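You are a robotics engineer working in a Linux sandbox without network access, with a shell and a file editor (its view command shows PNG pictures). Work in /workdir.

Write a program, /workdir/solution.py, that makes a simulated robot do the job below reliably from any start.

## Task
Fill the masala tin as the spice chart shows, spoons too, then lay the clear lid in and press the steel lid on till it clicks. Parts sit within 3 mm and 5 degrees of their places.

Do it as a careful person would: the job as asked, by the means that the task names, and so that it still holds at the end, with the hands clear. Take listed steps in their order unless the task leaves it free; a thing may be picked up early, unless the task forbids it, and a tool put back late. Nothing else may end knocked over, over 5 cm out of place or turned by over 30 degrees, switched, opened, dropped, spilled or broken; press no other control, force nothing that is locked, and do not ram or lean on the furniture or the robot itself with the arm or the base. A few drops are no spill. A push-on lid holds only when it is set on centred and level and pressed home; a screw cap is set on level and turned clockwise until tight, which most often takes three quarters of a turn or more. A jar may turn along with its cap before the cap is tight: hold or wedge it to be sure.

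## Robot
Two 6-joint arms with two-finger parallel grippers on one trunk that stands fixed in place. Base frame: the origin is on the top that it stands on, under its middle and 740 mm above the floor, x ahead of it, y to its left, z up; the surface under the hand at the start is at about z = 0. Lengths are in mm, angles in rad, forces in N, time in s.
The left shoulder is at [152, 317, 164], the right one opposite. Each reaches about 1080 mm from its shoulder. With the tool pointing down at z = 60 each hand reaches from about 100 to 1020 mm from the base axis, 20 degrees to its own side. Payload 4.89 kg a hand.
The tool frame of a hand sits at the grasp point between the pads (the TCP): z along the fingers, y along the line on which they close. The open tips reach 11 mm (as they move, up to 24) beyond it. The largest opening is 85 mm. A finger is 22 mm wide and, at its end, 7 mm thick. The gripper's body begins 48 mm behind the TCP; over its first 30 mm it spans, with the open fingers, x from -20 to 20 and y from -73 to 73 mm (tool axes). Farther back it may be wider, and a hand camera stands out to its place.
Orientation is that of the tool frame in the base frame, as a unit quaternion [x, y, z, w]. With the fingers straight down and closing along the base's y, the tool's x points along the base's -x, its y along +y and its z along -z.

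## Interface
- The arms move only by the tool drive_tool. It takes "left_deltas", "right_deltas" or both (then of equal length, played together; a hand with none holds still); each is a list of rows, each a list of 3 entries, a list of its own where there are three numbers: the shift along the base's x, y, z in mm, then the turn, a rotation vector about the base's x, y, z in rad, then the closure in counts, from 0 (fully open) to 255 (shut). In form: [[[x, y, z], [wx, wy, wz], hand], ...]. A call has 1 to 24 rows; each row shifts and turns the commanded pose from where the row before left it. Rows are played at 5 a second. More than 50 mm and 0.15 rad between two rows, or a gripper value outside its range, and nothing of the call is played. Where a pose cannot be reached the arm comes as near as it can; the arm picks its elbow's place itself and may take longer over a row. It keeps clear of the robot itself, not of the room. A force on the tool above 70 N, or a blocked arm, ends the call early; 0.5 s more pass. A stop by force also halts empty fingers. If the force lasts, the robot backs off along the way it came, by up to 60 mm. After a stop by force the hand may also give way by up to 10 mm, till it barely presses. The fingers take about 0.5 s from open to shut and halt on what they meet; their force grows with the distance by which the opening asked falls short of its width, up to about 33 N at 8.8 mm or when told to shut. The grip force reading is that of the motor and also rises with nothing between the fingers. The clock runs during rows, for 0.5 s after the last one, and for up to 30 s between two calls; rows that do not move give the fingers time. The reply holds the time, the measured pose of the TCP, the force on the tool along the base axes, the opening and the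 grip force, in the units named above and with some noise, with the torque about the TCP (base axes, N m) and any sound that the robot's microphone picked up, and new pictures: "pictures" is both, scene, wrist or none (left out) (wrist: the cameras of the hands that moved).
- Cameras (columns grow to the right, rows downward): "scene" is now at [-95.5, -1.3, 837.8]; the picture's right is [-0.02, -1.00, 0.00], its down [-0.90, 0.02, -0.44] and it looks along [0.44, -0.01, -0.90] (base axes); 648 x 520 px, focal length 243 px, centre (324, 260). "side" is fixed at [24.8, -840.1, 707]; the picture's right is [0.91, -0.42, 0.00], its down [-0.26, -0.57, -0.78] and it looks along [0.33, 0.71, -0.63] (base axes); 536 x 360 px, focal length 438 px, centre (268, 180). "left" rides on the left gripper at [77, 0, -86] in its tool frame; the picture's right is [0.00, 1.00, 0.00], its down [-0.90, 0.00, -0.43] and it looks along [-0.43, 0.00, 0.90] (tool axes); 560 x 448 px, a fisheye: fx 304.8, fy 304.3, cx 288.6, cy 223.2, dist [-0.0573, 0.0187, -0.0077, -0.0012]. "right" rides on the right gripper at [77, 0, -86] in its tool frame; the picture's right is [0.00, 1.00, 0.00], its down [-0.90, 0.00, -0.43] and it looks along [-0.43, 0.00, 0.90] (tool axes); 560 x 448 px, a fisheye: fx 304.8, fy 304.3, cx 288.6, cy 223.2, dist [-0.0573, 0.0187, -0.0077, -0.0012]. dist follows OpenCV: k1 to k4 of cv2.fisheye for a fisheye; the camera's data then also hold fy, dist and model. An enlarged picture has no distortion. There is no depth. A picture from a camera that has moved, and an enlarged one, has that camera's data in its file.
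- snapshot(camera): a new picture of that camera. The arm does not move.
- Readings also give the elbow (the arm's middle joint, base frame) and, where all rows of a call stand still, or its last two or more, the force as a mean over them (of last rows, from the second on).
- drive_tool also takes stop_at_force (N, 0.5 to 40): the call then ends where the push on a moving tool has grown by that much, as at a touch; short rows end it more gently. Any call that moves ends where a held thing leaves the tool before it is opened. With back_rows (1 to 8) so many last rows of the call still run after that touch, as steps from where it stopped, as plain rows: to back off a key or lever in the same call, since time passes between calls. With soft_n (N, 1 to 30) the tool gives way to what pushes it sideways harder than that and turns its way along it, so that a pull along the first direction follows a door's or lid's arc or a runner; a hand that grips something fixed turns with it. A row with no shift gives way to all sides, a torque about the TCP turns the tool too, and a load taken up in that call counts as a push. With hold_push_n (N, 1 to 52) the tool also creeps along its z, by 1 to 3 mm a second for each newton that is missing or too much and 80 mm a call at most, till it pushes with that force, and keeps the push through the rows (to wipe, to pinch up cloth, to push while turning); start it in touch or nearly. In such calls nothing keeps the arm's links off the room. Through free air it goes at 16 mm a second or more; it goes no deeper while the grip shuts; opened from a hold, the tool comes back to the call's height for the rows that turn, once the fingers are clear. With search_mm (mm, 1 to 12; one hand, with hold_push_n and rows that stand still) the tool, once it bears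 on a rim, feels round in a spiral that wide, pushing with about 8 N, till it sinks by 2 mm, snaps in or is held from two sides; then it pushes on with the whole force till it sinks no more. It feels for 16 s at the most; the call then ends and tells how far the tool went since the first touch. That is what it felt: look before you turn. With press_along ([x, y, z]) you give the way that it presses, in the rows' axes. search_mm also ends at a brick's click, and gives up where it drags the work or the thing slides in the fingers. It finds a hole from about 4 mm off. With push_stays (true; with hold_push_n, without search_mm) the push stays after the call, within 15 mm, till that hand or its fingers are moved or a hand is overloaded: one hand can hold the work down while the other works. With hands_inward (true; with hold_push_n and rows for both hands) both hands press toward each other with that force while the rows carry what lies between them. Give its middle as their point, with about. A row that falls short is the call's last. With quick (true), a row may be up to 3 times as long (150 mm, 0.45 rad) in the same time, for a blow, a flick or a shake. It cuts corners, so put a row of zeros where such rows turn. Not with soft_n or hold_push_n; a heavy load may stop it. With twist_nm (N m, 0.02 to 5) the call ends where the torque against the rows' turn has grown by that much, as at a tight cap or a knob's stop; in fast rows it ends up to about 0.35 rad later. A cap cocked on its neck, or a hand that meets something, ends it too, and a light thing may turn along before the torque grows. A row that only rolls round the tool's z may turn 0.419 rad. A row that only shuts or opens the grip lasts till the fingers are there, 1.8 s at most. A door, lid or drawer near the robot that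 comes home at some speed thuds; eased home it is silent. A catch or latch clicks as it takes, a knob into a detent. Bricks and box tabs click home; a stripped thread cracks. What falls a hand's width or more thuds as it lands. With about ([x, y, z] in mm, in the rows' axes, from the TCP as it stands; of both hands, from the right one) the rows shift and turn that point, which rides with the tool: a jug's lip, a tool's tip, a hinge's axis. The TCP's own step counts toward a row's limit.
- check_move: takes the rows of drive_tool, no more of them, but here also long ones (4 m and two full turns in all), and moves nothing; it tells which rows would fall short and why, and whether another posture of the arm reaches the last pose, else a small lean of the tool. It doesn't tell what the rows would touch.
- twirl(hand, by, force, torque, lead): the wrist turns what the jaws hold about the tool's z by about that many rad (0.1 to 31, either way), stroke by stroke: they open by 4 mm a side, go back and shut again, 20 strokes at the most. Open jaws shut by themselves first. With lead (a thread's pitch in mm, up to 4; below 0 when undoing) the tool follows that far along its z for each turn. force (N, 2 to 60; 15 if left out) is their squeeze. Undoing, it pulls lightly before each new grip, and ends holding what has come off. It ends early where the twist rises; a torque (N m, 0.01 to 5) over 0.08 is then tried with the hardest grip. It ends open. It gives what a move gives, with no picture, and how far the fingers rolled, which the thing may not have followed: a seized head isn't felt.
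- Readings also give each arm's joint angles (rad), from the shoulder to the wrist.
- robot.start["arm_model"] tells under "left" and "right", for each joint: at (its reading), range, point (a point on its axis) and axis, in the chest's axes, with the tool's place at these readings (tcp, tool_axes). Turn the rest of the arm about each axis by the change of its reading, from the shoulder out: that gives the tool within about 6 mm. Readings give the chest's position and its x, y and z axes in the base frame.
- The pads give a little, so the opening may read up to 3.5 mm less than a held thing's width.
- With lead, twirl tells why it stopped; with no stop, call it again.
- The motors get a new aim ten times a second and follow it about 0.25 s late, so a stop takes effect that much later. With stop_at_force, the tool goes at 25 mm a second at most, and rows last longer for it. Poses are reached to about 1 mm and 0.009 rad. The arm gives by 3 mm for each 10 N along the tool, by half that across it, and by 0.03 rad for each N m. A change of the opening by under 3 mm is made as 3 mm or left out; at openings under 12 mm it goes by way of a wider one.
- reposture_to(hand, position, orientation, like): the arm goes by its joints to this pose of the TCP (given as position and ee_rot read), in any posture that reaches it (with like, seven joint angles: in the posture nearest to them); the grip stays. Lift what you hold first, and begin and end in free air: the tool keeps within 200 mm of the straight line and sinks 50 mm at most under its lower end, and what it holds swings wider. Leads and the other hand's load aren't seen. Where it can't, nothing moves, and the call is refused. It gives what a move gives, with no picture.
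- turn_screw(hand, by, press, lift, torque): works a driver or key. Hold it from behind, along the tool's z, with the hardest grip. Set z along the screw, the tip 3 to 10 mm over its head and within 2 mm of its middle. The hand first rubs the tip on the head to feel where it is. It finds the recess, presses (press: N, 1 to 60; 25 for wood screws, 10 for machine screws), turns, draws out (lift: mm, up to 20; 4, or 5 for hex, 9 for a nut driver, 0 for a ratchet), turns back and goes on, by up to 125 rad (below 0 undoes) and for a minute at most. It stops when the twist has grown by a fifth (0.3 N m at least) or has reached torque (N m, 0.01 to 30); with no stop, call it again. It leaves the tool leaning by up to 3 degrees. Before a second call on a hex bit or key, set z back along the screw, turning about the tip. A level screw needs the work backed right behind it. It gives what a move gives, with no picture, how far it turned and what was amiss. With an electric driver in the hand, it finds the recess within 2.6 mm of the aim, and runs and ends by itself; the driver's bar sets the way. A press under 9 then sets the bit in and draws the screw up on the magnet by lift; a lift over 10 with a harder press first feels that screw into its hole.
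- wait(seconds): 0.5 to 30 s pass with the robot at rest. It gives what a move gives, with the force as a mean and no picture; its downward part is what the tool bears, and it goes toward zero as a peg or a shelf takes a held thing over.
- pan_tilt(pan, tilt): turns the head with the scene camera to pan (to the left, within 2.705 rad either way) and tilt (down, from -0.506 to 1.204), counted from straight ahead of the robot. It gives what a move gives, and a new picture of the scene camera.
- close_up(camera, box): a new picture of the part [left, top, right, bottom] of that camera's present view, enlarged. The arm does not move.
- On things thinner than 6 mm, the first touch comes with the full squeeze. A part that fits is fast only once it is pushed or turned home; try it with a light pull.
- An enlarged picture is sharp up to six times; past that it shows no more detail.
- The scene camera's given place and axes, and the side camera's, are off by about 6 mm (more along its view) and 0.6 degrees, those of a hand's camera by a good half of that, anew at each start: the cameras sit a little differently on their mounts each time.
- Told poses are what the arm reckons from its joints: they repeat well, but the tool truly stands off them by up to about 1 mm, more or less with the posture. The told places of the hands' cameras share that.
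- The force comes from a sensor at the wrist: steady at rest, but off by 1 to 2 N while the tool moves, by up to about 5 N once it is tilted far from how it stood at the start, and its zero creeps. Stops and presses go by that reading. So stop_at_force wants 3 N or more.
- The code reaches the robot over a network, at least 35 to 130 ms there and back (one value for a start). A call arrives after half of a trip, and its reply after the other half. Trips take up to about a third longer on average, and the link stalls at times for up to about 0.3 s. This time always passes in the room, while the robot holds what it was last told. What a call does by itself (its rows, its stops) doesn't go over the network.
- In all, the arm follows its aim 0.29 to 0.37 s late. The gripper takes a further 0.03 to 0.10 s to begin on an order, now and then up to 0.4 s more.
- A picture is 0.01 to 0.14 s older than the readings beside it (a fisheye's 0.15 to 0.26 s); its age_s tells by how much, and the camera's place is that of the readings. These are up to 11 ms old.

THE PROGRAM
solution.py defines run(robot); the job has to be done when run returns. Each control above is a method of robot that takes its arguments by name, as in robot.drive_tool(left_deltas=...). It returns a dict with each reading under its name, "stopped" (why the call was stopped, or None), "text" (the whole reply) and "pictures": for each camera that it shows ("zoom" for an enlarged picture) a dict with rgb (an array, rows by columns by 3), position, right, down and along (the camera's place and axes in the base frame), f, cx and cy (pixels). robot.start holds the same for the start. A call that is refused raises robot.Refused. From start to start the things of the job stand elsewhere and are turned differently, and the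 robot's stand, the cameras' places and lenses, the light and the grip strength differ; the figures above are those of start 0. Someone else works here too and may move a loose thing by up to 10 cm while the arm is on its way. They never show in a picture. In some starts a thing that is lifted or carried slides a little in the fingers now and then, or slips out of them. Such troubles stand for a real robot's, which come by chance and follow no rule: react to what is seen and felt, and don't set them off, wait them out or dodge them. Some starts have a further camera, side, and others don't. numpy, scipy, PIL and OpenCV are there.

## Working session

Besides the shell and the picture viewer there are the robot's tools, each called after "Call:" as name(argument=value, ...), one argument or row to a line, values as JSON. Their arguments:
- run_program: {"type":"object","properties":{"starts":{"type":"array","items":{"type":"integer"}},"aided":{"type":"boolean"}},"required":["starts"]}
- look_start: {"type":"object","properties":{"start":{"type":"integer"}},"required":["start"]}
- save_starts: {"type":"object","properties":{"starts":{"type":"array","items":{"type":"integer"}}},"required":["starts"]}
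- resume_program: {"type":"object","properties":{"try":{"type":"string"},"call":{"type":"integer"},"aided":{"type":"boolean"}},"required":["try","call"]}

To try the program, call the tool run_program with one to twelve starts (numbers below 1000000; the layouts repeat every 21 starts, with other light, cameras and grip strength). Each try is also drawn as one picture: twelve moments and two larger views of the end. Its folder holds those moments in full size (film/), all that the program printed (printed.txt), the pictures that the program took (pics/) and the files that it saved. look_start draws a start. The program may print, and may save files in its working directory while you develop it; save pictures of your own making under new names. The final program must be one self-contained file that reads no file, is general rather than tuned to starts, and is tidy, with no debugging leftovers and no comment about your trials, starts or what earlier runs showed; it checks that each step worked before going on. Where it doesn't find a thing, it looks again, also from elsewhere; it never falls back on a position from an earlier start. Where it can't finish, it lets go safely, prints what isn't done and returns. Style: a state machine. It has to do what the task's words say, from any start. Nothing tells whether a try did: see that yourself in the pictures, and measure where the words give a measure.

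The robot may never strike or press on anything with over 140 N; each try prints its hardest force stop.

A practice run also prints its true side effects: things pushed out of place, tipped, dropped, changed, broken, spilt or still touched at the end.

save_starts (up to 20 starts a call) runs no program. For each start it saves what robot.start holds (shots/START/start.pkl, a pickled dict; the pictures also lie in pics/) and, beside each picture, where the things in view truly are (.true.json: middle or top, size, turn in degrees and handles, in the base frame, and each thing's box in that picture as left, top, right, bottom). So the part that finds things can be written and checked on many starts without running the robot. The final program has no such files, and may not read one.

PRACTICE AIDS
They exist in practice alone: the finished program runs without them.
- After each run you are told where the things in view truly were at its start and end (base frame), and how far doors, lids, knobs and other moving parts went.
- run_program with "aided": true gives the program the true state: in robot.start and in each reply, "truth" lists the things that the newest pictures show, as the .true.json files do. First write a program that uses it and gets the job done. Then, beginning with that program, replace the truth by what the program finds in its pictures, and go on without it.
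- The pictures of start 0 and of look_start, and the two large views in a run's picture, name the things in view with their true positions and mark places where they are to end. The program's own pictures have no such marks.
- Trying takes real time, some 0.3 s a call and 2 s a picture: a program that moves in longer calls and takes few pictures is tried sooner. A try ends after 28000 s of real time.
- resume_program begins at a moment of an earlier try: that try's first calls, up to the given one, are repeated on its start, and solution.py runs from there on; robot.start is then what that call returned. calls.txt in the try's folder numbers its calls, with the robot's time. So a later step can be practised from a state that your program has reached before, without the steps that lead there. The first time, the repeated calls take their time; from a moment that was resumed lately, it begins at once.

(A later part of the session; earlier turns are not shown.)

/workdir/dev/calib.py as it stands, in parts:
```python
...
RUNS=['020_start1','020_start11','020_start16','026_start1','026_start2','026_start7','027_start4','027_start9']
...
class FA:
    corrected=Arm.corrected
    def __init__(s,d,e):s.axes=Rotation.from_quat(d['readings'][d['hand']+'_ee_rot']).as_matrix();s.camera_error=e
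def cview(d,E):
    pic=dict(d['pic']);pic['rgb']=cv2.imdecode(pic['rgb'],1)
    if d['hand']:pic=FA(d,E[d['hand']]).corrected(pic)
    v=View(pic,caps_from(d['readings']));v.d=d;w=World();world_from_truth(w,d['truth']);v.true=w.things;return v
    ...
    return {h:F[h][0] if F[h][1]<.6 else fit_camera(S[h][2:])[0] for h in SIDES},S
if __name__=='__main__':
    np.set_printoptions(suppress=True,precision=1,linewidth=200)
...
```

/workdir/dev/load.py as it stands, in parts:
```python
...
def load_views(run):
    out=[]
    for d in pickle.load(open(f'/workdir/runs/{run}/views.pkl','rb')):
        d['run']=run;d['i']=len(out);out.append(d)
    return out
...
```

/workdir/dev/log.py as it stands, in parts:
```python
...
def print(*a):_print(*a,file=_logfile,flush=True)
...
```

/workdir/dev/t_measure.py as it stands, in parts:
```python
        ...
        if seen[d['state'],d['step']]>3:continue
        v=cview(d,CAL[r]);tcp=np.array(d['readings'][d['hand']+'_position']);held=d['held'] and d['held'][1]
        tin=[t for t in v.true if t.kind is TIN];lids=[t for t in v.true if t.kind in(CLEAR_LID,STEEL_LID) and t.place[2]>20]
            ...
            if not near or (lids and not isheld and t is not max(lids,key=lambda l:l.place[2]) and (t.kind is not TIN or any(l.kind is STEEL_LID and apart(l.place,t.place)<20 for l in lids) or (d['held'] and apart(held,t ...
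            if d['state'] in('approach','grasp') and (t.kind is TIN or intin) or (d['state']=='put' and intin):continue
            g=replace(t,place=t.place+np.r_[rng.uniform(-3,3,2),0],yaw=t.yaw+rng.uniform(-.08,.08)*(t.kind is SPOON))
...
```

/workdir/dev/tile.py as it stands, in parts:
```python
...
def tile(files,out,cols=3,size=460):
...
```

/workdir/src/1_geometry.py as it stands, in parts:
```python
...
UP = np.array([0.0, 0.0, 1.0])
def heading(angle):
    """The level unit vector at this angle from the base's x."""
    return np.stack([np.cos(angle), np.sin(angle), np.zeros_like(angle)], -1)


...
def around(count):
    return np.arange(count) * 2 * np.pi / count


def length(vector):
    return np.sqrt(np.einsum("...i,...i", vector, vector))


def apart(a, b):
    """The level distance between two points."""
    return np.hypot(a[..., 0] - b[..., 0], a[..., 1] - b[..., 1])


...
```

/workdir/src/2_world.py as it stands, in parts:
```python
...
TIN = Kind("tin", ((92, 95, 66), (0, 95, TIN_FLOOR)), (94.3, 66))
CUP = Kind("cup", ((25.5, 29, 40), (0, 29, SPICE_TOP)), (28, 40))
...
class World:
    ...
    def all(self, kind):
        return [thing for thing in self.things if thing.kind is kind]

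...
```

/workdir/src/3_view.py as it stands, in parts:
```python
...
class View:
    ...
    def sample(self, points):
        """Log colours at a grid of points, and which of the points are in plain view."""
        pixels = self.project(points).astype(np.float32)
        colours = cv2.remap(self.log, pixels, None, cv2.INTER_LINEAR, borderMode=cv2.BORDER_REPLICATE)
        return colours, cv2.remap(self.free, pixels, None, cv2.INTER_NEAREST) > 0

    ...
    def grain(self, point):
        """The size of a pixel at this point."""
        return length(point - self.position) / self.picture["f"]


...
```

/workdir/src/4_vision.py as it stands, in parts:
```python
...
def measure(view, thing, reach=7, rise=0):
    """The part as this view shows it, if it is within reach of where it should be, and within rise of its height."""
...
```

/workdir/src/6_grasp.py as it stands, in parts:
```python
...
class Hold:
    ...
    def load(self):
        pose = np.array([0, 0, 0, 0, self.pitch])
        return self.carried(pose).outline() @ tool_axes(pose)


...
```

View /workdir/v/show.png

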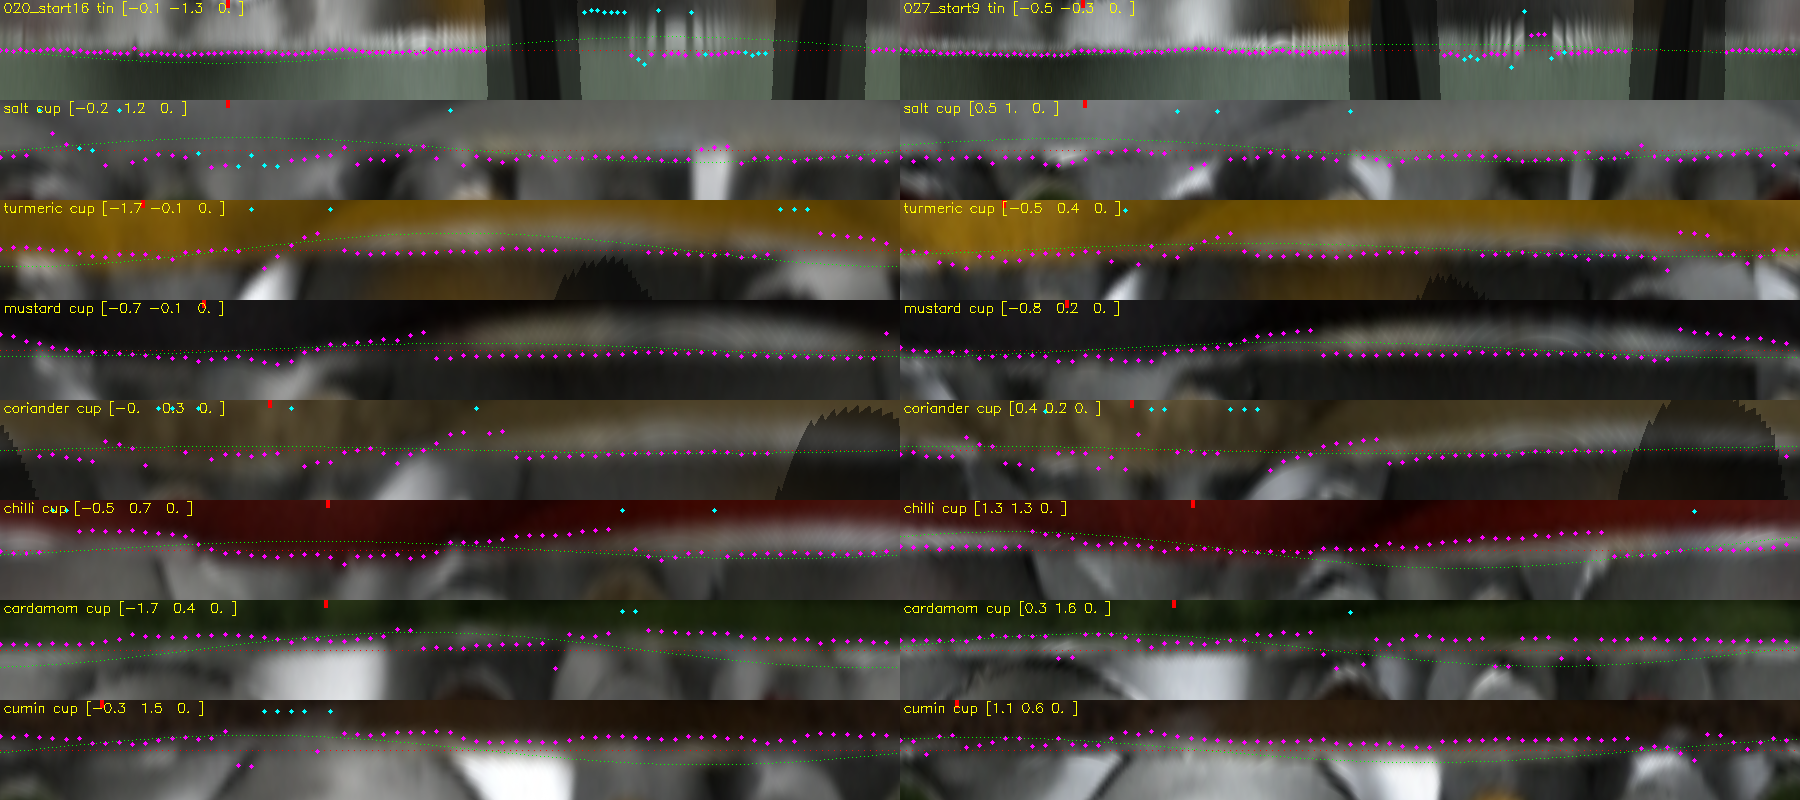

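```bash
cd /workdir/dev && cat > t_est.py <<'E'
from calib import *
import itertools
np.set_printoptions(suppress=True,precision=2,linewidth=200)
CAL=pickle.load(open('cal.pkl','rb'))
RR=np.arange(22,34,.1);NN=heading(around(72))
if not os.path.exists('prof.pkl'):
    D=[]
    for r in RUNS:
        for d in load_views(r):
            if d['state'] not in('inspect','put','grasp','approach') or 'lid' in d['step']:continue
            v=cview(d,CAL[r]);tcp=np.array(d['readings'][d['hand']+'_position']);A=FA(d,0).axes
            if d['state']=='inspect':
                tin=[t for t in v.true if t.kind is TIN][0];e0=measure(v,tin).place-tin.place;cups=[replace(t,place=t.place+e0) for t in v.true if t.kind is CUP and t.place[2]>0]
            else:
                cups=[t for t in v.true if t.kind is CUP and apart(t.place,tcp)<8 and abs(t.place[2]+44-tcp[2])<32 and str(t)==d['step']]
                if d['state']=='put':
                    for t in cups:t.place-=((t.place-tcp)@A[:,1])*A[:,1];t.place[2]=d['held'][1][2]
            for t in cups:
                P=t.place+40*UP+NN[:,None]*RR[:,None];g=float(v.grain(t.place+40*UP));T=np.cross(UP,NN)[:,None]*max(g,.6)
                s=[v.sample(P+k*T) for k in(0,-1,1)];sight=(t.place+40*UP+28*NN-v.position);tan=-(NN*sight).sum(1)/sight[:,2]
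                D.append(dict(kind=d['state'] if d['state'] in('inspect','put') else 'free',col=np.mean([x[0] for x in s],0),seen=s[0][1][:,30:90].all(1),grain=g,tan=tan,A=A,spice=t.spice,run=r))
    pickle.dump(D,open('prof.pkl','wb'))
D=pickle.load(open('prof.pkl','rb'))
def strength(d,dom,sig,s0):
    c=d['col'] if dom=='log' else 2*np.sqrt(np.exp(d['col'])/np.exp(d['col']).mean()) if dom=='sqrt' else np.exp(d['col'])/np.exp(d['col']).mean()
    s=length(ndimage.gaussian_filter1d(c,sig*d['grain']/.1,axis=1,order=1))/np.sqrt(3)*d['grain']/.1
    return s/(s+s0)
sh=np.array(list(itertools.product(np.arange(-2.5,2.51,.1),repeat=2)));PROJ=sh@NN[:,:2].T
def report(name,fn):
    out=name+' '
    for k in('inspect','put','free'):
        E=np.array([np.r_[fn(d),0]@d['A'] for d in D if d['kind']==k])[:,:2];out+='| %s %s sd %s max %.1f '%(k[:3],E.mean(0),E.std(0),length(E).max())
    print(out)
def two(dom,sig,s0,edges,sm):
    def fn(d):
        S=ndimage.gaussian_filter1d(strength(d,dom,sig,s0),sm/.1,axis=1)*d['seen'][:,None];tot=0
        for r,dz,w in edges:
            idx=np.clip(np.round((PROJ+r+dz*d['tan']-22)/.1).astype(int),0,len(RR)-1);tot=tot+w*S[np.arange(72),idx].sum(1)
        return sh[np.argmax(tot)]
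    return fn
if __name__=='__main__':
    # mean strength profile by viewing slope
    T=np.concatenate([d['tan'][d['seen']] for d in D if d['kind']!='free']);S=np.concatenate([strength(d,'sqrt',.4,.05)[d['seen']] for d in D if d['kind']!='free'])
    im=np.vstack([np.tile(S[(T>=a)&(T<a+.1)].mean(0),(4,1)) for a in np.arange(-.7,.9,.1)]);im=cv2.resize((im/im.max()*255).astype(np.uint8),None,fx=6,fy=6,interpolation=0);im=cv2.applyColorMap(im,cv2.COLORMAP_JET);im[:,::60]=0;cv2.imwrite('/workdir/v/show.png',im)
    for dom in('log','sqrt','lin'):
        for e in([(28.7,0,1)],[(26.8,0,1),(28.7,0,1)],[(26.8,-.7,1),(28.7,0,1)],[(26.5,-1,.6),(28.7,0,1)]):report(f'{dom} {e}',two(dom,.5,.05,e,.3))
E
time python3 t_est.py
```

```text
log [(28.7, 0, 1)] | ins [ 0.07 -0.11] sd [0.73 0.68] max 3.5 | put [-0.13 -0.01] sd [0.87 0.69] max 2.6 | fre [-0.19  0.02] sd [0.81 0.73] max 2.9 
log [(26.8, 0, 1), (28.7, 0, 1)] | ins [ 0.57 -0.07] sd [0.53 0.46] max 2.2 | put [0.76 0.05] sd [0.81 0.5 ] max 2.3 | fre [0.62 0.03] sd [0.8  0.56] max 2.3 
log [(26.8, -0.7, 1), (28.7, 0, 1)] | ins [ 0.43 -0.08] sd [0.53 0.45] max 2.1 | put [0.47 0.05] sd [0.83 0.52] max 2.5 | fre [0.34 0.04] sd [0.82 0.55] max 2.2 
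log [(26.5, -1, 0.6), (28.7, 0, 1)] | ins [ 0.29 -0.09] sd [0.56 0.46] max 2.1 | put [0.13 0.07] sd [0.95 0.66] max 2.7 | fre [0.07 0.07] sd [0.94 0.56] max 2.6 
sqrt [(28.7, 0, 1)] | ins [ 0.13 -0.11] sd [0.66 0.63] max 3.3 | put [-0.05  0.01] sd [0.87 0.65] max 2.7 | fre [-0.09  0.01] sd [0.81 0.71] max 2.9 
sqrt [(26.8, 0, 1), (28.7, 0, 1)] | ins [ 0.6  -0.07] sd [0.53 0.47] max 2.2 | put [0.75 0.03] sd [0.8 0.5] max 2.4 | fre [0.64 0.02] sd [0.79 0.54] max 2.4 
sqrt [(26.8, -0.7, 1), (28.7, 0, 1)] | ins [ 0.46 -0.07] sd [0.52 0.44] max 2.0 | put [0.49 0.04] sd [0.82 0.5 ] max 2.3 | fre [0.39 0.02] sd [0.81 0.54] max 2.2 
sqrt [(26.5, -1, 0.6), (28.7, 0, 1)] | ins [ 0.34 -0.09] sd [0.55 0.45] max 2.1 | put [0.24 0.03] sd [0.95 0.56] max 2.6 | fre [0.16 0.05] sd [0.94 0.54] max 2.6 
lin [(28.7, 0, 1)] | ins [ 0.18 -0.11] sd [0.62 0.59] max 3.2 | put [0.03 0.02] sd [0.86 0.6 ] max 2.6 | fre [ 0.01 -0.  ] sd [0.84 0.68] max 2.5 
lin [(26.8, 0, 1), (28.7, 0, 1)] | ins [ 0.64 -0.06] sd [0.54 0.47] max 2.2 | put [ 0.77 -0.  ] sd [0.81 0.5 ] max 2.4 | fre [0.67 0.01] sd [0.79 0.54] max 2.5 
lin [(26.8, -0.7, 1), (28.7, 0, 1)] | ins [ 0.5  -0.07] sd [0.52 0.45] max 2.2 | put [0.51 0.03] sd [0.83 0.49] max 2.3 | fre [0.42 0.01] sd [0.81 0.54] max 2.2 
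lin [(26.5, -1, 0.6), (28.7, 0, 1)] | ins [ 0.38 -0.09] sd [0.53 0.45] max 2.0 | put [0.29 0.02] sd [0.91 0.55] max 2.6 | fre [0.19 0.03] sd [0.94 0.54] max 2.6 
real	0m30.029s
user	0m29.178s
sys	0m1.052s
```

View /workdir/v/show.png

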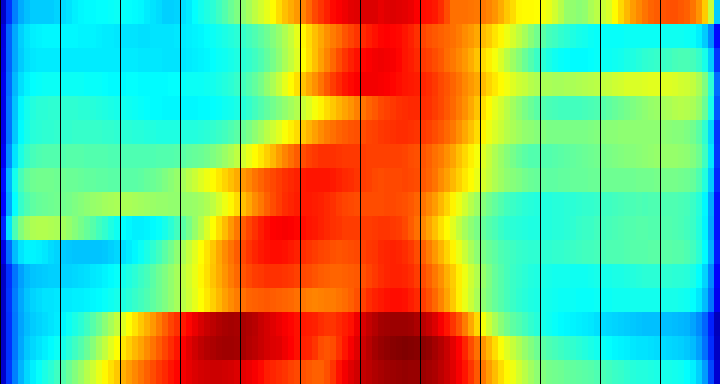

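```bash
cd /workdir && wc -l src/*.py && cat src/1_geometry.py src/2_world.py
```

```text
  177 src/1_geometry.py
  184 src/2_world.py
  122 src/3_view.py
  117 src/4_vision.py
  244 src/5_arm.py
  204 src/6_grasp.py
  528 src/7_job.py
 1576 total
"""Fills a masala tin as its spice chart shows, lays the clear lid in and presses the steel lid on.

Lengths are in mm, angles in rad. A pose is [x, y, z, yaw, pitch]: the fingers always close along a
level line, and with pitch 0 they point straight down.
"""
from collections import Counter
from contextlib import contextmanager
from copy import copy
from dataclasses import dataclass, field, replace
from enum import Enum, auto
from itertools import product

import cv2
import numpy as np
from scipy import ndimage
from scipy.optimize import least_squares, linear_sum_assignment, minimize
from scipy.signal import fftconvolve
from scipy.spatial.transform import Rotation


class Trouble(Exception):
    """A step did not work."""


# ---------------------------------------------------------------------------------- geometry

UP = np.array([0.0, 0.0, 1.0])


def heading(angle):
    """The level unit vector at this angle from the base's x."""
    return np.stack([np.cos(angle), np.sin(angle), np.zeros_like(angle)], -1)


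def bearing(vector):
    return np.arctan2(vector[..., 1], vector[..., 0])


def wrap(angle):
    return (angle + np.pi) % (2 * np.pi) - np.pi


def around(count):
    return np.arange(count) * 2 * np.pi / count


def length(vector):
    return np.sqrt(np.einsum("...i,...i", vector, vector))


def apart(a, b):
    """The level distance between two points."""
    return np.hypot(a[..., 0] - b[..., 0], a[..., 1] - b[..., 1])


def to_segment(points, start, end):
    along = end - start
    share = np.clip(((points - start) * along).sum(-1) / (along * along).sum(-1), 0, 1)
    return length(points - start - share[..., None] * along)


def turned(vector, angle):
    """The vector turned about the vertical."""
    return vector[0] * heading(angle) + vector[1] * heading(angle + np.pi / 2) + vector[2] * UP


def tool_axes(poses):
    """The tool's x, y and z as the columns of a matrix."""
    ahead, pitch = heading(poses[..., 3]), poses[..., 4, None]
    x = np.sin(pitch) * UP - np.cos(pitch) * ahead
    z = -np.cos(pitch) * UP - np.sin(pitch) * ahead
    return np.stack([x, np.cross(z, x), z], -1)


def shifted(poses, shift):
    moved = np.array(poses, float)
    moved[..., :3] += shift
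    return moved


def backed_off(poses, distance):
    return shifted(poses, -np.asarray(distance)[..., None] * tool_axes(poses)[..., 2])


def steps_along(path, step, turn):
    """Poses along a chain of poses, without its first, at most a step and a turn apart."""
    poses = []
    for a, b in zip(path, path[1:]):
        count = int(max(length(b[:3] - a[:3]) / step, length(b[3:] - a[3:]) / turn)) + 1
        poses.append(np.linspace(a, b, count + 1)[1:])
    return np.concatenate(poses)


# ---------------------------------------------------------------------------------- the robot's body

SIDES = {"left": 1, "right": -1}
SHOULDERS = {hand: np.array([60.0, 420 * side, 164]) for hand, side in SIDES.items()}
WIDE_OPEN = 85.0
FINGER_HALF_WIDTH = 11.0
FINGER_OUTLINE = (  # height over the tip, distance from the pad's face, half width
    [(height, out, FINGER_HALF_WIDTH) for height in (0, 12, 24, 37) for out in (0, 7)]
    + [(height, 13.4, 7) for height in (7, 17, 28, 39)] + [(44, 22, 12), (51, 32, 14)])
UPPER_ARM, FOREARM, WRIST_OFFSET, WRIST_LINK, WRIST_TO_TCP = 425, 392, 134, 100, 242
MAST = [(np.array(a, float), np.array(b, float), radius) for a, b, radius in (
    ([-10, 0, 0], [-165, 0, 620], 32), ([0, 0, -20], [0, 0, 15], 60), ([-100, 0, 95], [55, 0, 95], 22))]


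def tip_reach(opening):
    """How far the fingertips stand beyond the TCP."""
    return np.interp(opening, [0, 20, 40, 58, 70, WIDE_OPEN], [24, 24, 22.5, 19.4, 16.2, 11])


def finger_points(opening):
    """Points on the fingers' surfaces, in the tool frame."""
    return np.array([[x * half_width, side * (opening / 2 + out), tip_reach(opening) - height]
                     for x, side, (height, out, half_width) in product((-1, 0, 1), (-1, 1), FINGER_OUTLINE)])


def hand_spheres(opening):
    """Spheres round the gripper's links, body and camera: rows of centre (tool frame) and radius."""
    links = [[0, side * y, z, 18] for side in (-1, 1) for y, z in (
        (19 + opening / 2, -38), (35 + 0.3 * opening, -55), (50 + opening / 10, -75))]
    return np.array(links + [[0, 0, -z, 40] for z in (88, 112, 136, 160)] + [[72, 0, -95, 26]], float)


class Skeleton:
    """One arm's links for a batch of poses, with the elbow up."""

    def __init__(self, hand, poses):
        poses = np.atleast_2d(poses)
        self.tcp, self.axes = poses[:, :3], tool_axes(poses)
        side, pointing = SIDES[hand], self.axes[..., 2]
        shoulder = np.tile(SHOULDERS[hand], (len(poses), 1))
        wrist = self.tcp - WRIST_TO_TCP * pointing
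        radius, towards = apart(wrist, shoulder), bearing(wrist - shoulder)
        self.pan = towards + side * np.arcsin(np.minimum(1, WRIST_OFFSET / radius))
        ahead, leftward = heading(self.pan), heading(self.pan + np.pi / 2)
        offset = -side * leftward
        link = np.cross(pointing, leftward)
        link /= length(link)[:, None]
        bend = wrist - WRIST_LINK * link
        out, rise = ((bend - shoulder) * ahead).sum(1), bend[:, 2] - shoulder[:, 2]
        span = np.hypot(out, rise)
        cosine = (UPPER_ARM ** 2 + span ** 2 - FOREARM ** 2) / (2 * UPPER_ARM * span)
        lift = (np.arctan2(rise, out) + np.arccos(np.clip(cosine, -1, 1)))[:, None]
        elbow = shoulder + UPPER_ARM * (np.cos(lift) * ahead + np.sin(lift) * UP)
        twist = np.abs(self.pan - poses[:, 3])
        self.in_reach = ((radius > WRIST_OFFSET + 30) & (span < UPPER_ARM + FOREARM - 25)
                         & (np.abs(towards) < 2.4) & ((np.pi - twist) * np.cos(poses[:, 4]) > 0.15))
        self.links = {
            "base": (shoulder - 200 * UP, shoulder + 20 * UP, 65),
            "housing": (shoulder + 38 * offset, shoulder + 158 * offset, 62),
            "upper arm": (shoulder + 138 * offset, elbow + 138 * offset, 58),
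            "elbow": (elbow + 158 * offset, elbow, 62),
            "forearm": (elbow, bend - 127 * offset, 48),
            "wrist 1": (bend - 147 * offset, bend - 7 * offset, 42),
            "wrist 2": (bend - 15 * link, bend + 110 * link, 42),
            "wrist 3": (wrist - 20 * pointing, wrist + 70 * pointing, 42)}

    def from_tool(self, points):
        return self.tcp[:, None] + points @ self.axes.transpose(0, 2, 1)

    def spheres(self, *names):
        """Centres and radii of spheres strung along these links."""
        centres = [np.linspace(*self.links[name][:2], 5, axis=1) for name in names]
        return np.concatenate(centres, 1), np.repeat([self.links[name][2] for name in names], 5)

    def capsules(self, opening):
        """The whole arm at its first pose, as rows of start, end and radius."""
        y, tip = opening / 2 + 7, tip_reach(opening) - 6
        parts = [([0, 0, -88], [0, 0, -170], 42), ([30, 0, -110], [72, 0, -95], 26)]
        for side in (-1, 1):
            parts += [([0, side * y, tip], [0, side * y, -30], 14),
                      ([0, side * (y + 8), -38], [0, side * 50, -80], 22),
                      ([0, side * y, -38], [0, 0, -75], 22)]
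        hand = [(*self.from_tool(np.array([a, b], float))[0], radius) for a, b, radius in parts]
        return [(a[0], b[0], radius) for a, b, radius in self.links.values()] + hand


# ---------------------------------------------------------------------------------- the things

@dataclass(frozen=True)
class Kind:
    """A round part: its solid as rings (inner radius, outer radius, top) and its rim (radius, height)."""
    name: str
    rings: tuple
    rim: tuple

    @property
    def radius(self):
        return max(ring[1] for ring in self.rings)

    @property
    def height(self):
        return max(ring[2] for ring in self.rings)


TIN_FLOOR, SPICE_TOP, RING_RADIUS, STEEL_LID_SEAT = 4.0, 24.0, 60.5, 54.0
BOWL_OFFSET, HANDLE_HALF_WIDTH = 11.0, 4.0
TIN = Kind("tin", ((92, 95, 66), (0, 95, TIN_FLOOR)), (94.3, 66))
CUP = Kind("cup", ((25.5, 29, 40), (0, 29, SPICE_TOP)), (28, 40))
SPOON = Kind("spoon", ((0, 21, 10),), (9.7, 10))
CLEAR_LID = Kind("clear lid", ((0, 90.5, 3), (0, 9, 18)), (90.5, 4))
STEEL_LID = Kind("steel lid", ((0, 99, 16), (0, 15, 36)), (99, 10.5))


@dataclass(eq=False)
class Thing:
    """A part, the middle of its underside and, for a spoon, where its handle points."""
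    kind: Kind
    place: np.ndarray
    yaw: float = 0.0
    spice: str = ""
    colours: list = field(default_factory=list)

    def __str__(self):
        return f"{self.spice} {self.kind.name}".strip()

    def distance(self, points):
        radius, height = apart(points, self.place), points[..., 2] - self.place[2]
        nearest = np.inf
        for inner, outer, top in self.kind.rings:
            beside = np.maximum(inner - radius, radius - outer) if inner else radius - outer
            above = height - top
            outside = np.hypot(np.maximum(beside, 0), np.maximum(above, 0))
            nearest = np.minimum(nearest, outside + np.minimum(np.maximum(beside, above), 0))
        return nearest

    def contour(self):
        """Points along the edge that shows best from above, and their level outward normals."""
        radius, height = self.kind.rim
        normals = heading(around(int(40 + radius)))
        if self.kind is not SPOON:
            return self.place + radius * normals + height * UP, normals
        bowl = heading(np.linspace(0.7, 2 * np.pi - 0.7, 24))
        sides = [[along, side * HANDLE_HALF_WIDTH, 0, 0, side, 0] for along in range(1, 20, 2) for side in (-1, 1)]
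        end = [[SPOON.radius, across, 0, 1, 0, 0] for across in (-2, 0, 2)]
        points, normals = np.hsplit(np.vstack([np.hstack([radius * bowl - [BOWL_OFFSET, 0, 0], bowl]), sides, end]), 2)
        turn = Rotation.from_rotvec(self.yaw * UP)
        return self.place + turn.apply(points) + height * UP, turn.apply(normals)

    def outline(self):
        """Points round the part's widest ring."""
        _, radius, top = self.kind.rings[0]
        ring = self.place + radius * heading(around(int(10 + radius / 4)))
        return np.concatenate([ring, ring + top * UP])


@dataclass(eq=False)
class Board:
    """A sheet on a stand that leans back: the middle of its lower edge, and the way its back points."""
    HEIGHT, DEPTH, LEAN = 265.0, 193.0, 0.61
    width: float
    foot: np.ndarray
    yaw: float

    def point(self, right, up):
        """The place on the sheet so far to the right of its middle and so far up from its lower edge."""
        slope = np.sin(self.LEAN) * heading(self.yaw) + np.cos(self.LEAN) * UP
        return self.foot + np.multiply.outer(right, heading(self.yaw - np.pi / 2)) + np.multiply.outer(up, slope)

    def corners(self, margin=0.0):
        right, top = self.width / 2 + margin, self.HEIGHT / np.cos(self.LEAN) + margin
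        return self.point(np.array([-right, right, right, -right]), np.array([-margin, -margin, top, top]))

    def distance(self, points):
        deep, right = (points - self.foot) @ heading(self.yaw), (points - self.foot) @ heading(self.yaw - np.pi / 2)
        before = points[..., 2] * np.sin(self.LEAN) - deep * np.cos(self.LEAN)
        beside = np.abs(right) - self.width / 2
        facing = np.maximum.reduce([before, -deep, deep - self.DEPTH, points[..., 2] - self.HEIGHT])
        return np.hypot(np.maximum(beside, 0), np.maximum(facing, 0)) + np.minimum(np.maximum(beside, facing), 0)


@dataclass(eq=False)
class Table:
    """The table's top: the way it faces, and its near right and far left corners along its own axes."""
    WALL_GAP = 90.0
    yaw: float
    low: np.ndarray
    high: np.ndarray

    def own(self, points):
        return points @ heading(self.yaw + np.array([0, np.pi / 2])).T

    def inset(self, points):
        own = self.own(points)
        return np.minimum(own - self.low, self.high - own).min(-1)

    def reach_under(self, boards):
        """Widens the top to where boards that hide it stand."""
        self.high = np.max([self.high] + [self.own(board.corners()).max(0) for board in boards], 0)

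    def distance(self, points):
        """To the walls that stand beyond its far and left edges."""
        return (self.high + self.WALL_GAP - self.own(points)).min(-1)


class World:
    """What the robot knows of its surroundings."""

    def __init__(self):
        self.table, self.boards, self.things, self.arms = None, [], [], []

    def all(self, kind):
        return [thing for thing in self.things if thing.kind is kind]

    @contextmanager
    def swapped(self, thing, other):
        """The world for a while with another thing in place of this one."""
        things, self.things = self.things, [other if each is thing else each for each in self.things]
        try:
            yield
        finally:
            self.things = things

    def support(self, kind, place):
        """The height of what a part of this kind stands on at a place."""
        levels = [0.0]
        for tin in self.all(TIN):
            if kind is not TIN and apart(place, tin.place) < (TIN.radius if kind in (CUP, SPOON) else 15):
                levels.append({CLEAR_LID: TIN_FLOOR + CUP.height, STEEL_LID: STEEL_LID_SEAT}.get(kind, TIN_FLOOR))
        if kind is SPOON:
            levels += [cup.place[2] + SPICE_TOP for cup in self.all(CUP) if apart(place, cup.place) < 14]
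        return max(levels)

    def room(self, points, skip=()):
        """How far points are from the walls, the boards and the things."""
        gaps = [self.table.distance(points)] + [board.distance(points) - 8 for board in self.boards]
        return np.min(gaps + [thing.distance(points) for thing in self.things if thing not in skip], 0)

    def margins(self, arm, poses, opening, load=None, skip=()):
        """For each pose, the room left to the surroundings and the room left to the robot itself.

        load holds points of a carried thing in the tool frame.
        """
        body = Skeleton(arm.hand, poses)
        count = len(body.tcp)
        solid = finger_points(opening) if load is None else np.concatenate([finger_points(opening), load])
        spheres = hand_spheres(opening)
        solid, hand = body.from_tool(solid), body.from_tool(spheres[:, :3])
        wrist, wrist_radii = body.spheres("wrist 1", "wrist 2", "wrist 3")
        upper, upper_radii = body.spheres("upper arm", "elbow", "forearm")
        front, front_radii = np.concatenate([hand, wrist], 1), np.r_[spheres[:, 3], wrist_radii]
        whole, whole_radii = np.concatenate([front, upper], 1), np.r_[front_radii, upper_radii]

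        room = [self.room(solid, skip), self.room(front, skip) - front_radii,
                self.room(upper, self.things) - upper_radii, front[..., 2] - front_radii + 8]
        own = [np.where(body.in_reach, np.inf, -100.0).reshape(count, 1)]
        for name in ("base", "housing", "upper arm"):
            start, end, radius = body.links[name]
            own.append(to_segment(solid, start[:, None], end[:, None]) - radius - 22)
            own.append(to_segment(front, start[:, None], end[:, None]) - front_radii - radius - 32)
        for start, end, radius in MAST:
            own.append(to_segment(solid, start, end) - radius)
            own.append(to_segment(whole, start, end) - whole_radii - radius)
        for other in self.arms:
            if other is not arm:
                for start, end, radius in other.at_rest[:10]:
                    own.append(to_segment(whole, start, end) - whole_radii - radius - 35)
                own.append(to_segment(solid, *other.at_rest[0][:2]) - 90)
        return np.concatenate(room, 1).min(1), np.concatenate(own, 1).min(1)
```

```bash
cd /workdir && cat src/3_view.py src/4_vision.py
```

```text
# ---------------------------------------------------------------------------------- pictures

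class View:
    """A picture with its camera, and a mask of what the robot itself does not hide."""

    def __init__(self, picture, capsules=()):
        self.picture = picture
        self.position = np.array(picture["position"], float)
        self.axes = np.column_stack([picture[name] for name in ("right", "down", "along")])
        self.log = np.log(picture["rgb"].astype(np.float32) + 8)
        rows, columns = np.indices(self.log.shape[:2])
        self.free = (np.hypot(columns - picture["cx"], rows - picture["cy"])
                     < picture["f"] * (0.93 if "dist" in picture else 2)).astype(np.uint8)
        for start, end, radius in capsules:
            self._mask(start, end, radius + 4)

    def _mask(self, start, end, radius):
        ring = heading(around(16))
        for centre in np.linspace(start, end, int(3 * length(end - start) / radius) + 2):
            sight, distance = centre - self.position, length(centre - self.position)
            if distance > radius + 5:
                across = np.linalg.svd(sight[None])[2][1:]
                pixels = self.project(centre + radius / np.sqrt(1 - (radius / distance) ** 2) * ring[:, :2] @ across)
                pixels = pixels[np.abs(pixels).max(1) < 9000]
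                if len(pixels) > 2:
                    cv2.fillConvexPoly(self.free, cv2.convexHull(pixels.astype(np.int32)), 0)

    def without(self, thing):
        """The same view with what this thing hides masked out."""
        view = copy(self)
        view.free = self.free.copy()
        pixels = self.project(thing.outline())
        cv2.fillConvexPoly(view.free, cv2.convexHull(pixels[np.abs(pixels).max(1) < 9000].astype(np.int32)), 0)
        return view

    def project(self, points):
        """Columns and rows of points; those that the lens cannot see land far outside."""
        lens, local = self.picture, (points - self.position) @ self.axes
        off_axis = np.hypot(local[..., 0], local[..., 1]) + 1e-9
        angle = np.arctan2(off_axis, local[..., 2])
        if "dist" in lens:
            spread = angle * np.polyval([*lens["dist"][::-1], 1], angle ** 2)
        else:
            spread = np.tan(angle)
        pixels = local[..., :2] * (spread / off_axis)[..., None] * [lens["f"], lens.get("fy", lens["f"])]
        return np.where(angle[..., None] < 1.3, pixels + [lens["cx"] - PIXEL_MIDDLE, lens["cy"] - PIXEL_MIDDLE], -1e4)

    def sample(self, points):
        """Log colours at a grid of points, and which of the points are in plain view."""
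        pixels = self.project(points).astype(np.float32)
        colours = cv2.remap(self.log, pixels, None, cv2.INTER_LINEAR, borderMode=cv2.BORDER_REPLICATE)
        return colours, cv2.remap(self.free, pixels, None, cv2.INTER_NEAREST) > 0

    def sees(self, points):
        return self.sample(points[None])[1][0]

    def grain(self, point):
        """The size of a pixel at this point."""
        return length(point - self.position) / self.picture["f"]


PIXEL_MIDDLE = 0.5


def grid(low, high, pitch, height=0.0):
    """Points over a level rectangle; x runs along the first index."""
    x, y = (np.arange(low[axis], high[axis], pitch) for axis in (0, 1))
    return np.stack(np.broadcast_arrays(x[:, None], y[None], height), -1).astype(float)


def tint(colours):
    """Log colours without their brightness."""
    return colours - colours.mean(-1, keepdims=True)


def table_colour(view):
    """The commonest colour of the surface before the robot."""
    colours, seen = view.sample(grid([0, -450], [550, 450], 10))
    colours = colours[seen]
    if len(colours) < 20:
        raise Trouble("the table is out of sight")
    colour = np.median(colours, 0)
    for width in (0.15, 0.08):
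        offsets = length(tint(colours - colour))
        colour = np.median(colours[offsets <= max(width, np.percentile(offsets, 20))], 0)
    return colour


def best_run(sums):
    """The start and the end of the stretch with the greatest total."""
    totals = np.r_[0, np.cumsum(sums)]
    end = np.argmax(totals - np.minimum.accumulate(totals))
    return np.argmin(totals[:end + 1]), end


def find_table(views):
    """The rectangle that holds the most of the table's colour and the least of other colours."""
    pitch, half = 8, 1400
    points = grid([-half, -half], [half + 1, half + 1], pitch)
    evidence, counts = np.zeros((2, *points.shape[:2]), np.float32)
    for view in views:
        colours, seen = view.sample(points)
        offset = cv2.GaussianBlur(colours, None, 0.7) - table_colour(view)
        seen &= offset.min(-1) < 0.4
        evidence += seen * np.clip(2 - length(tint(offset)) / 0.02, -1, 1)
        counts += seen
    evidence = evidence / np.maximum(counts, 1) - 0.01
    fits = []
    for yaw in np.arange(-45, 45, 0.5):
        aligned = cv2.warpAffine(evidence, cv2.getRotationMatrix2D((half / pitch,) * 2, -yaw, 1), evidence.shape)
        across = (half - 400) // pitch, (half + 400) // pitch
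        for _ in range(2):
            along = best_run(aligned[:, slice(*across)].sum(1))
            across = best_run(aligned[slice(*along)].sum(0))
        low, high = (np.array([along, across]).T - 0.5) * pitch - half
        fits.append((aligned[slice(*along), slice(*across)].sum(), Table(np.radians(yaw), low, high)))
    table = max(fits, key=lambda fit: fit[0])[1]
    if (table.high - table.low).min() < 400:
        raise Trouble("the table is out of sight")
    return table


# ---------------------------------------------------------------------------------- finding and measuring parts

EDGE_STEP = 0.05  # the change of log colour over a pixel that makes half an edge


def edge_field(view, points):
    """Over a grid: how clear an edge there is, with twice the angle of its normal as a phase; and what is seen."""
    colours, seen = view.sample(points)
    colours = cv2.GaussianBlur(colours, None, 0.6)
    slopes = sum(unit * np.gradient(colours, axis=axis) for axis, unit in enumerate((1, 1j)))
    slopes *= np.clip(view.grain(points) / length(points[1, 0] - points[0, 0]), 1, 2.5)[..., None]
    edges = (slopes ** 2).mean(-1) / ((np.abs(slopes) ** 2).mean(-1) + EDGE_STEP ** 2)
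    return ndimage.gaussian_filter(edges * seen, 0.8), seen


def match(view, thing, low, high, pitch, yaws):
    """Slides a part's contour over a rectangle; returns the places, how well it fits at each, and at which yaw."""
    half = int(thing.kind.radius / pitch) + 2
    points = grid(low - half * pitch, high + half * pitch, pitch, thing.place[2] + thing.kind.rim[1])
    edges, seen = edge_field(view, points)
    scores = []
    for yaw in yaws:
        contour, normals = replace(thing, place=np.zeros(3), yaw=yaw).contour()
        cells = tuple(np.round(half - contour[:, :2] / pitch).astype(int).T)
        kernel = np.zeros((2 * half + 1,) * 2, complex)
        np.add.at(kernel, cells, np.exp(-2j * bearing(normals)) / len(contour))
        visible = fftconvolve(seen, np.abs(kernel), "valid")
        scores.append(fftconvolve(edges, kernel, "valid").real / np.maximum(visible, 0.4))
    places = points[half:-half, half:-half] - thing.kind.rim[1] * UP
    return places, np.max(scores, 0), np.asarray(yaws)[np.argmax(scores, 0)]


def trace(view, thing):
    """Where the edge lies along each normal of a part's contour: points, normals, offsets, and clearness.

    A cup's thin rim counts as one edge; of the two edges of other rims, the outer one is taken.
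    """
    points, normals = thing.contour()
    grain = float(np.median(view.grain(points)))
    reach, step = max(2.0, 2.5 * grain), grain / 3
    offsets = np.arange(-reach - 3 * grain, reach + 3 * grain, step)
    rays, along = points[:, None] + normals[:, None] * offsets[:, None], np.cross(UP, normals)[:, None] * max(grain, 0.6)
    samples = [view.sample(rays + side * along) for side in (0, -1, 1)]
    colours, seen = np.mean([sample[0] for sample in samples], 0), samples[0][1].all(1)
    slopes = length(ndimage.gaussian_filter1d(colours, 1.5, axis=1, order=1)) * np.sqrt(3)
    clearness = ndimage.gaussian_filter1d(slopes / (slopes + EDGE_STEP), 0.7 / step if thing.kind is CUP else 1, axis=1)
    crests = (clearness == ndimage.maximum_filter1d(clearness, 3, axis=1)) & (np.abs(offsets) < reach)
    peaks = np.argmax((crests * clearness * (1 + 0.35 * (thing.kind is not CUP) * offsets / reach))[:, 1:-1], 1) + 1
    rows = np.arange(len(peaks))
    before, at, after = (clearness[rows, peaks + shift] for shift in (-1, 0, 1))
    found = offsets[peaks] + step * np.clip((after - before) / (4 * at - 2 * before - 2 * after + 1e-9), -0.5, 0.5)
    weights = np.clip(4 * at - 1.2, 0, 1) * crests[rows, peaks]
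    return points[seen], normals[seen], found[seen], weights[seen]


def refine(view, thing, loose_height=False):
    """Fits a part to the edges near its contour; returns it and the share of its contour that they bear out."""
    thing, share = replace(thing), 0.0
    for _ in range(3):
        points, normals, offsets, weights = trace(view, thing)
        seen = len(points) / len(thing.contour()[0])
        if seen < 0.1:
            return thing, 0.0
        sight = points - view.position
        effects = np.column_stack([normals[:, :2], -(normals * sight).sum(1) / sight[:, 2] * loose_height,
                                   np.cross(points - thing.place, normals)[:, 2] / 20, np.full(len(points), not loose_height)])
        stiffness = np.diag([0.05, 0.05, 0.05, 0.05, 0.04 * len(points) / seen])
        tolerance, change = max(0.6, 0.9 * float(np.median(view.grain(points)))), np.zeros(5)
        for widen in (3, 2, 1.5, 1.5):
            trust = weights / (1 + ((offsets - effects @ change) / (widen * tolerance)) ** 2) ** 2
            change = np.linalg.solve(effects.T * trust @ effects + stiffness, effects.T * trust @ offsets)
        thing.place, thing.yaw = thing.place + change[:3], thing.yaw + change[3] / 20
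        share = (weights * (np.abs(offsets - effects @ change) < 1.5 * tolerance)).mean() * min(1, seen / 0.25)
        thing.grow = change[4]
    return thing, share


def measure(view, thing, reach=7, rise=0):
    """The part as this view shows it, if it is within reach of where it should be, and within rise of its height."""
    yaws = thing.yaw + np.radians([-14, -7, 0, 7, 14] if thing.kind is SPOON else [0])
    fits = []
    for height in np.linspace(-rise, rise, 2 * round(rise * thing.kind.radius / 200) + 1) if rise else [0]:
        raised = replace(thing, place=thing.place + height * UP)
        places, scores, turns = match(view, raised, thing.place - reach, thing.place + reach + 1, 1.0, yaws)
        scores -= 0.004 * length(places - thing.place)
        best = np.unravel_index(np.argmax(scores), scores.shape)
        fits.append((scores[best], replace(thing, place=places[best], yaw=turns[best])))
    score, found = max(fits, key=lambda fit: fit[0])
    found, share = refine(view, found, rise > 0)
    found.share, found.score = share, score
    return found if share > 0.0 else None


def fit_camera(sightings):
    """How a hand's camera is shifted and turned on its mount, and how far the views then still disagree.

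    A sighting is a view, the tool's axes at the time, and the tin as that view shows it.
    """
    rays = []
    for view, axes, tin in sightings:
        points, normals, offsets, weights = trace(view, tin)
        rays.append((view.position, axes, (points + normals * offsets[:, None] - view.position) @ axes, weights))

    def misfits(unknowns):
        shift, turn, middle = np.split(unknowns, [3, 6])
        rows = []
        for position, axes, sight, weights in rays:
            camera, sight = position + axes @ shift, Rotation.from_rotvec(turn).apply(sight) @ axes.T
            points = camera + sight * (TIN.rim[1] - camera[2]) / sight[:, 2:]
            rows.append((apart(points, middle) - TIN.rim[0]) * weights)
        return rows

    fit = least_squares(lambda unknowns: np.concatenate([*misfits(unknowns), unknowns[:3] / 4, unknowns[3:6] / 0.005]),
                        np.r_[np.zeros(6), sightings[0][2].place[:2]], loss="soft_l1", f_scale=0.5, x_scale="jac")
    return fit.x[:6], max(np.median(np.abs(row)) for row in misfits(fit.x))
```

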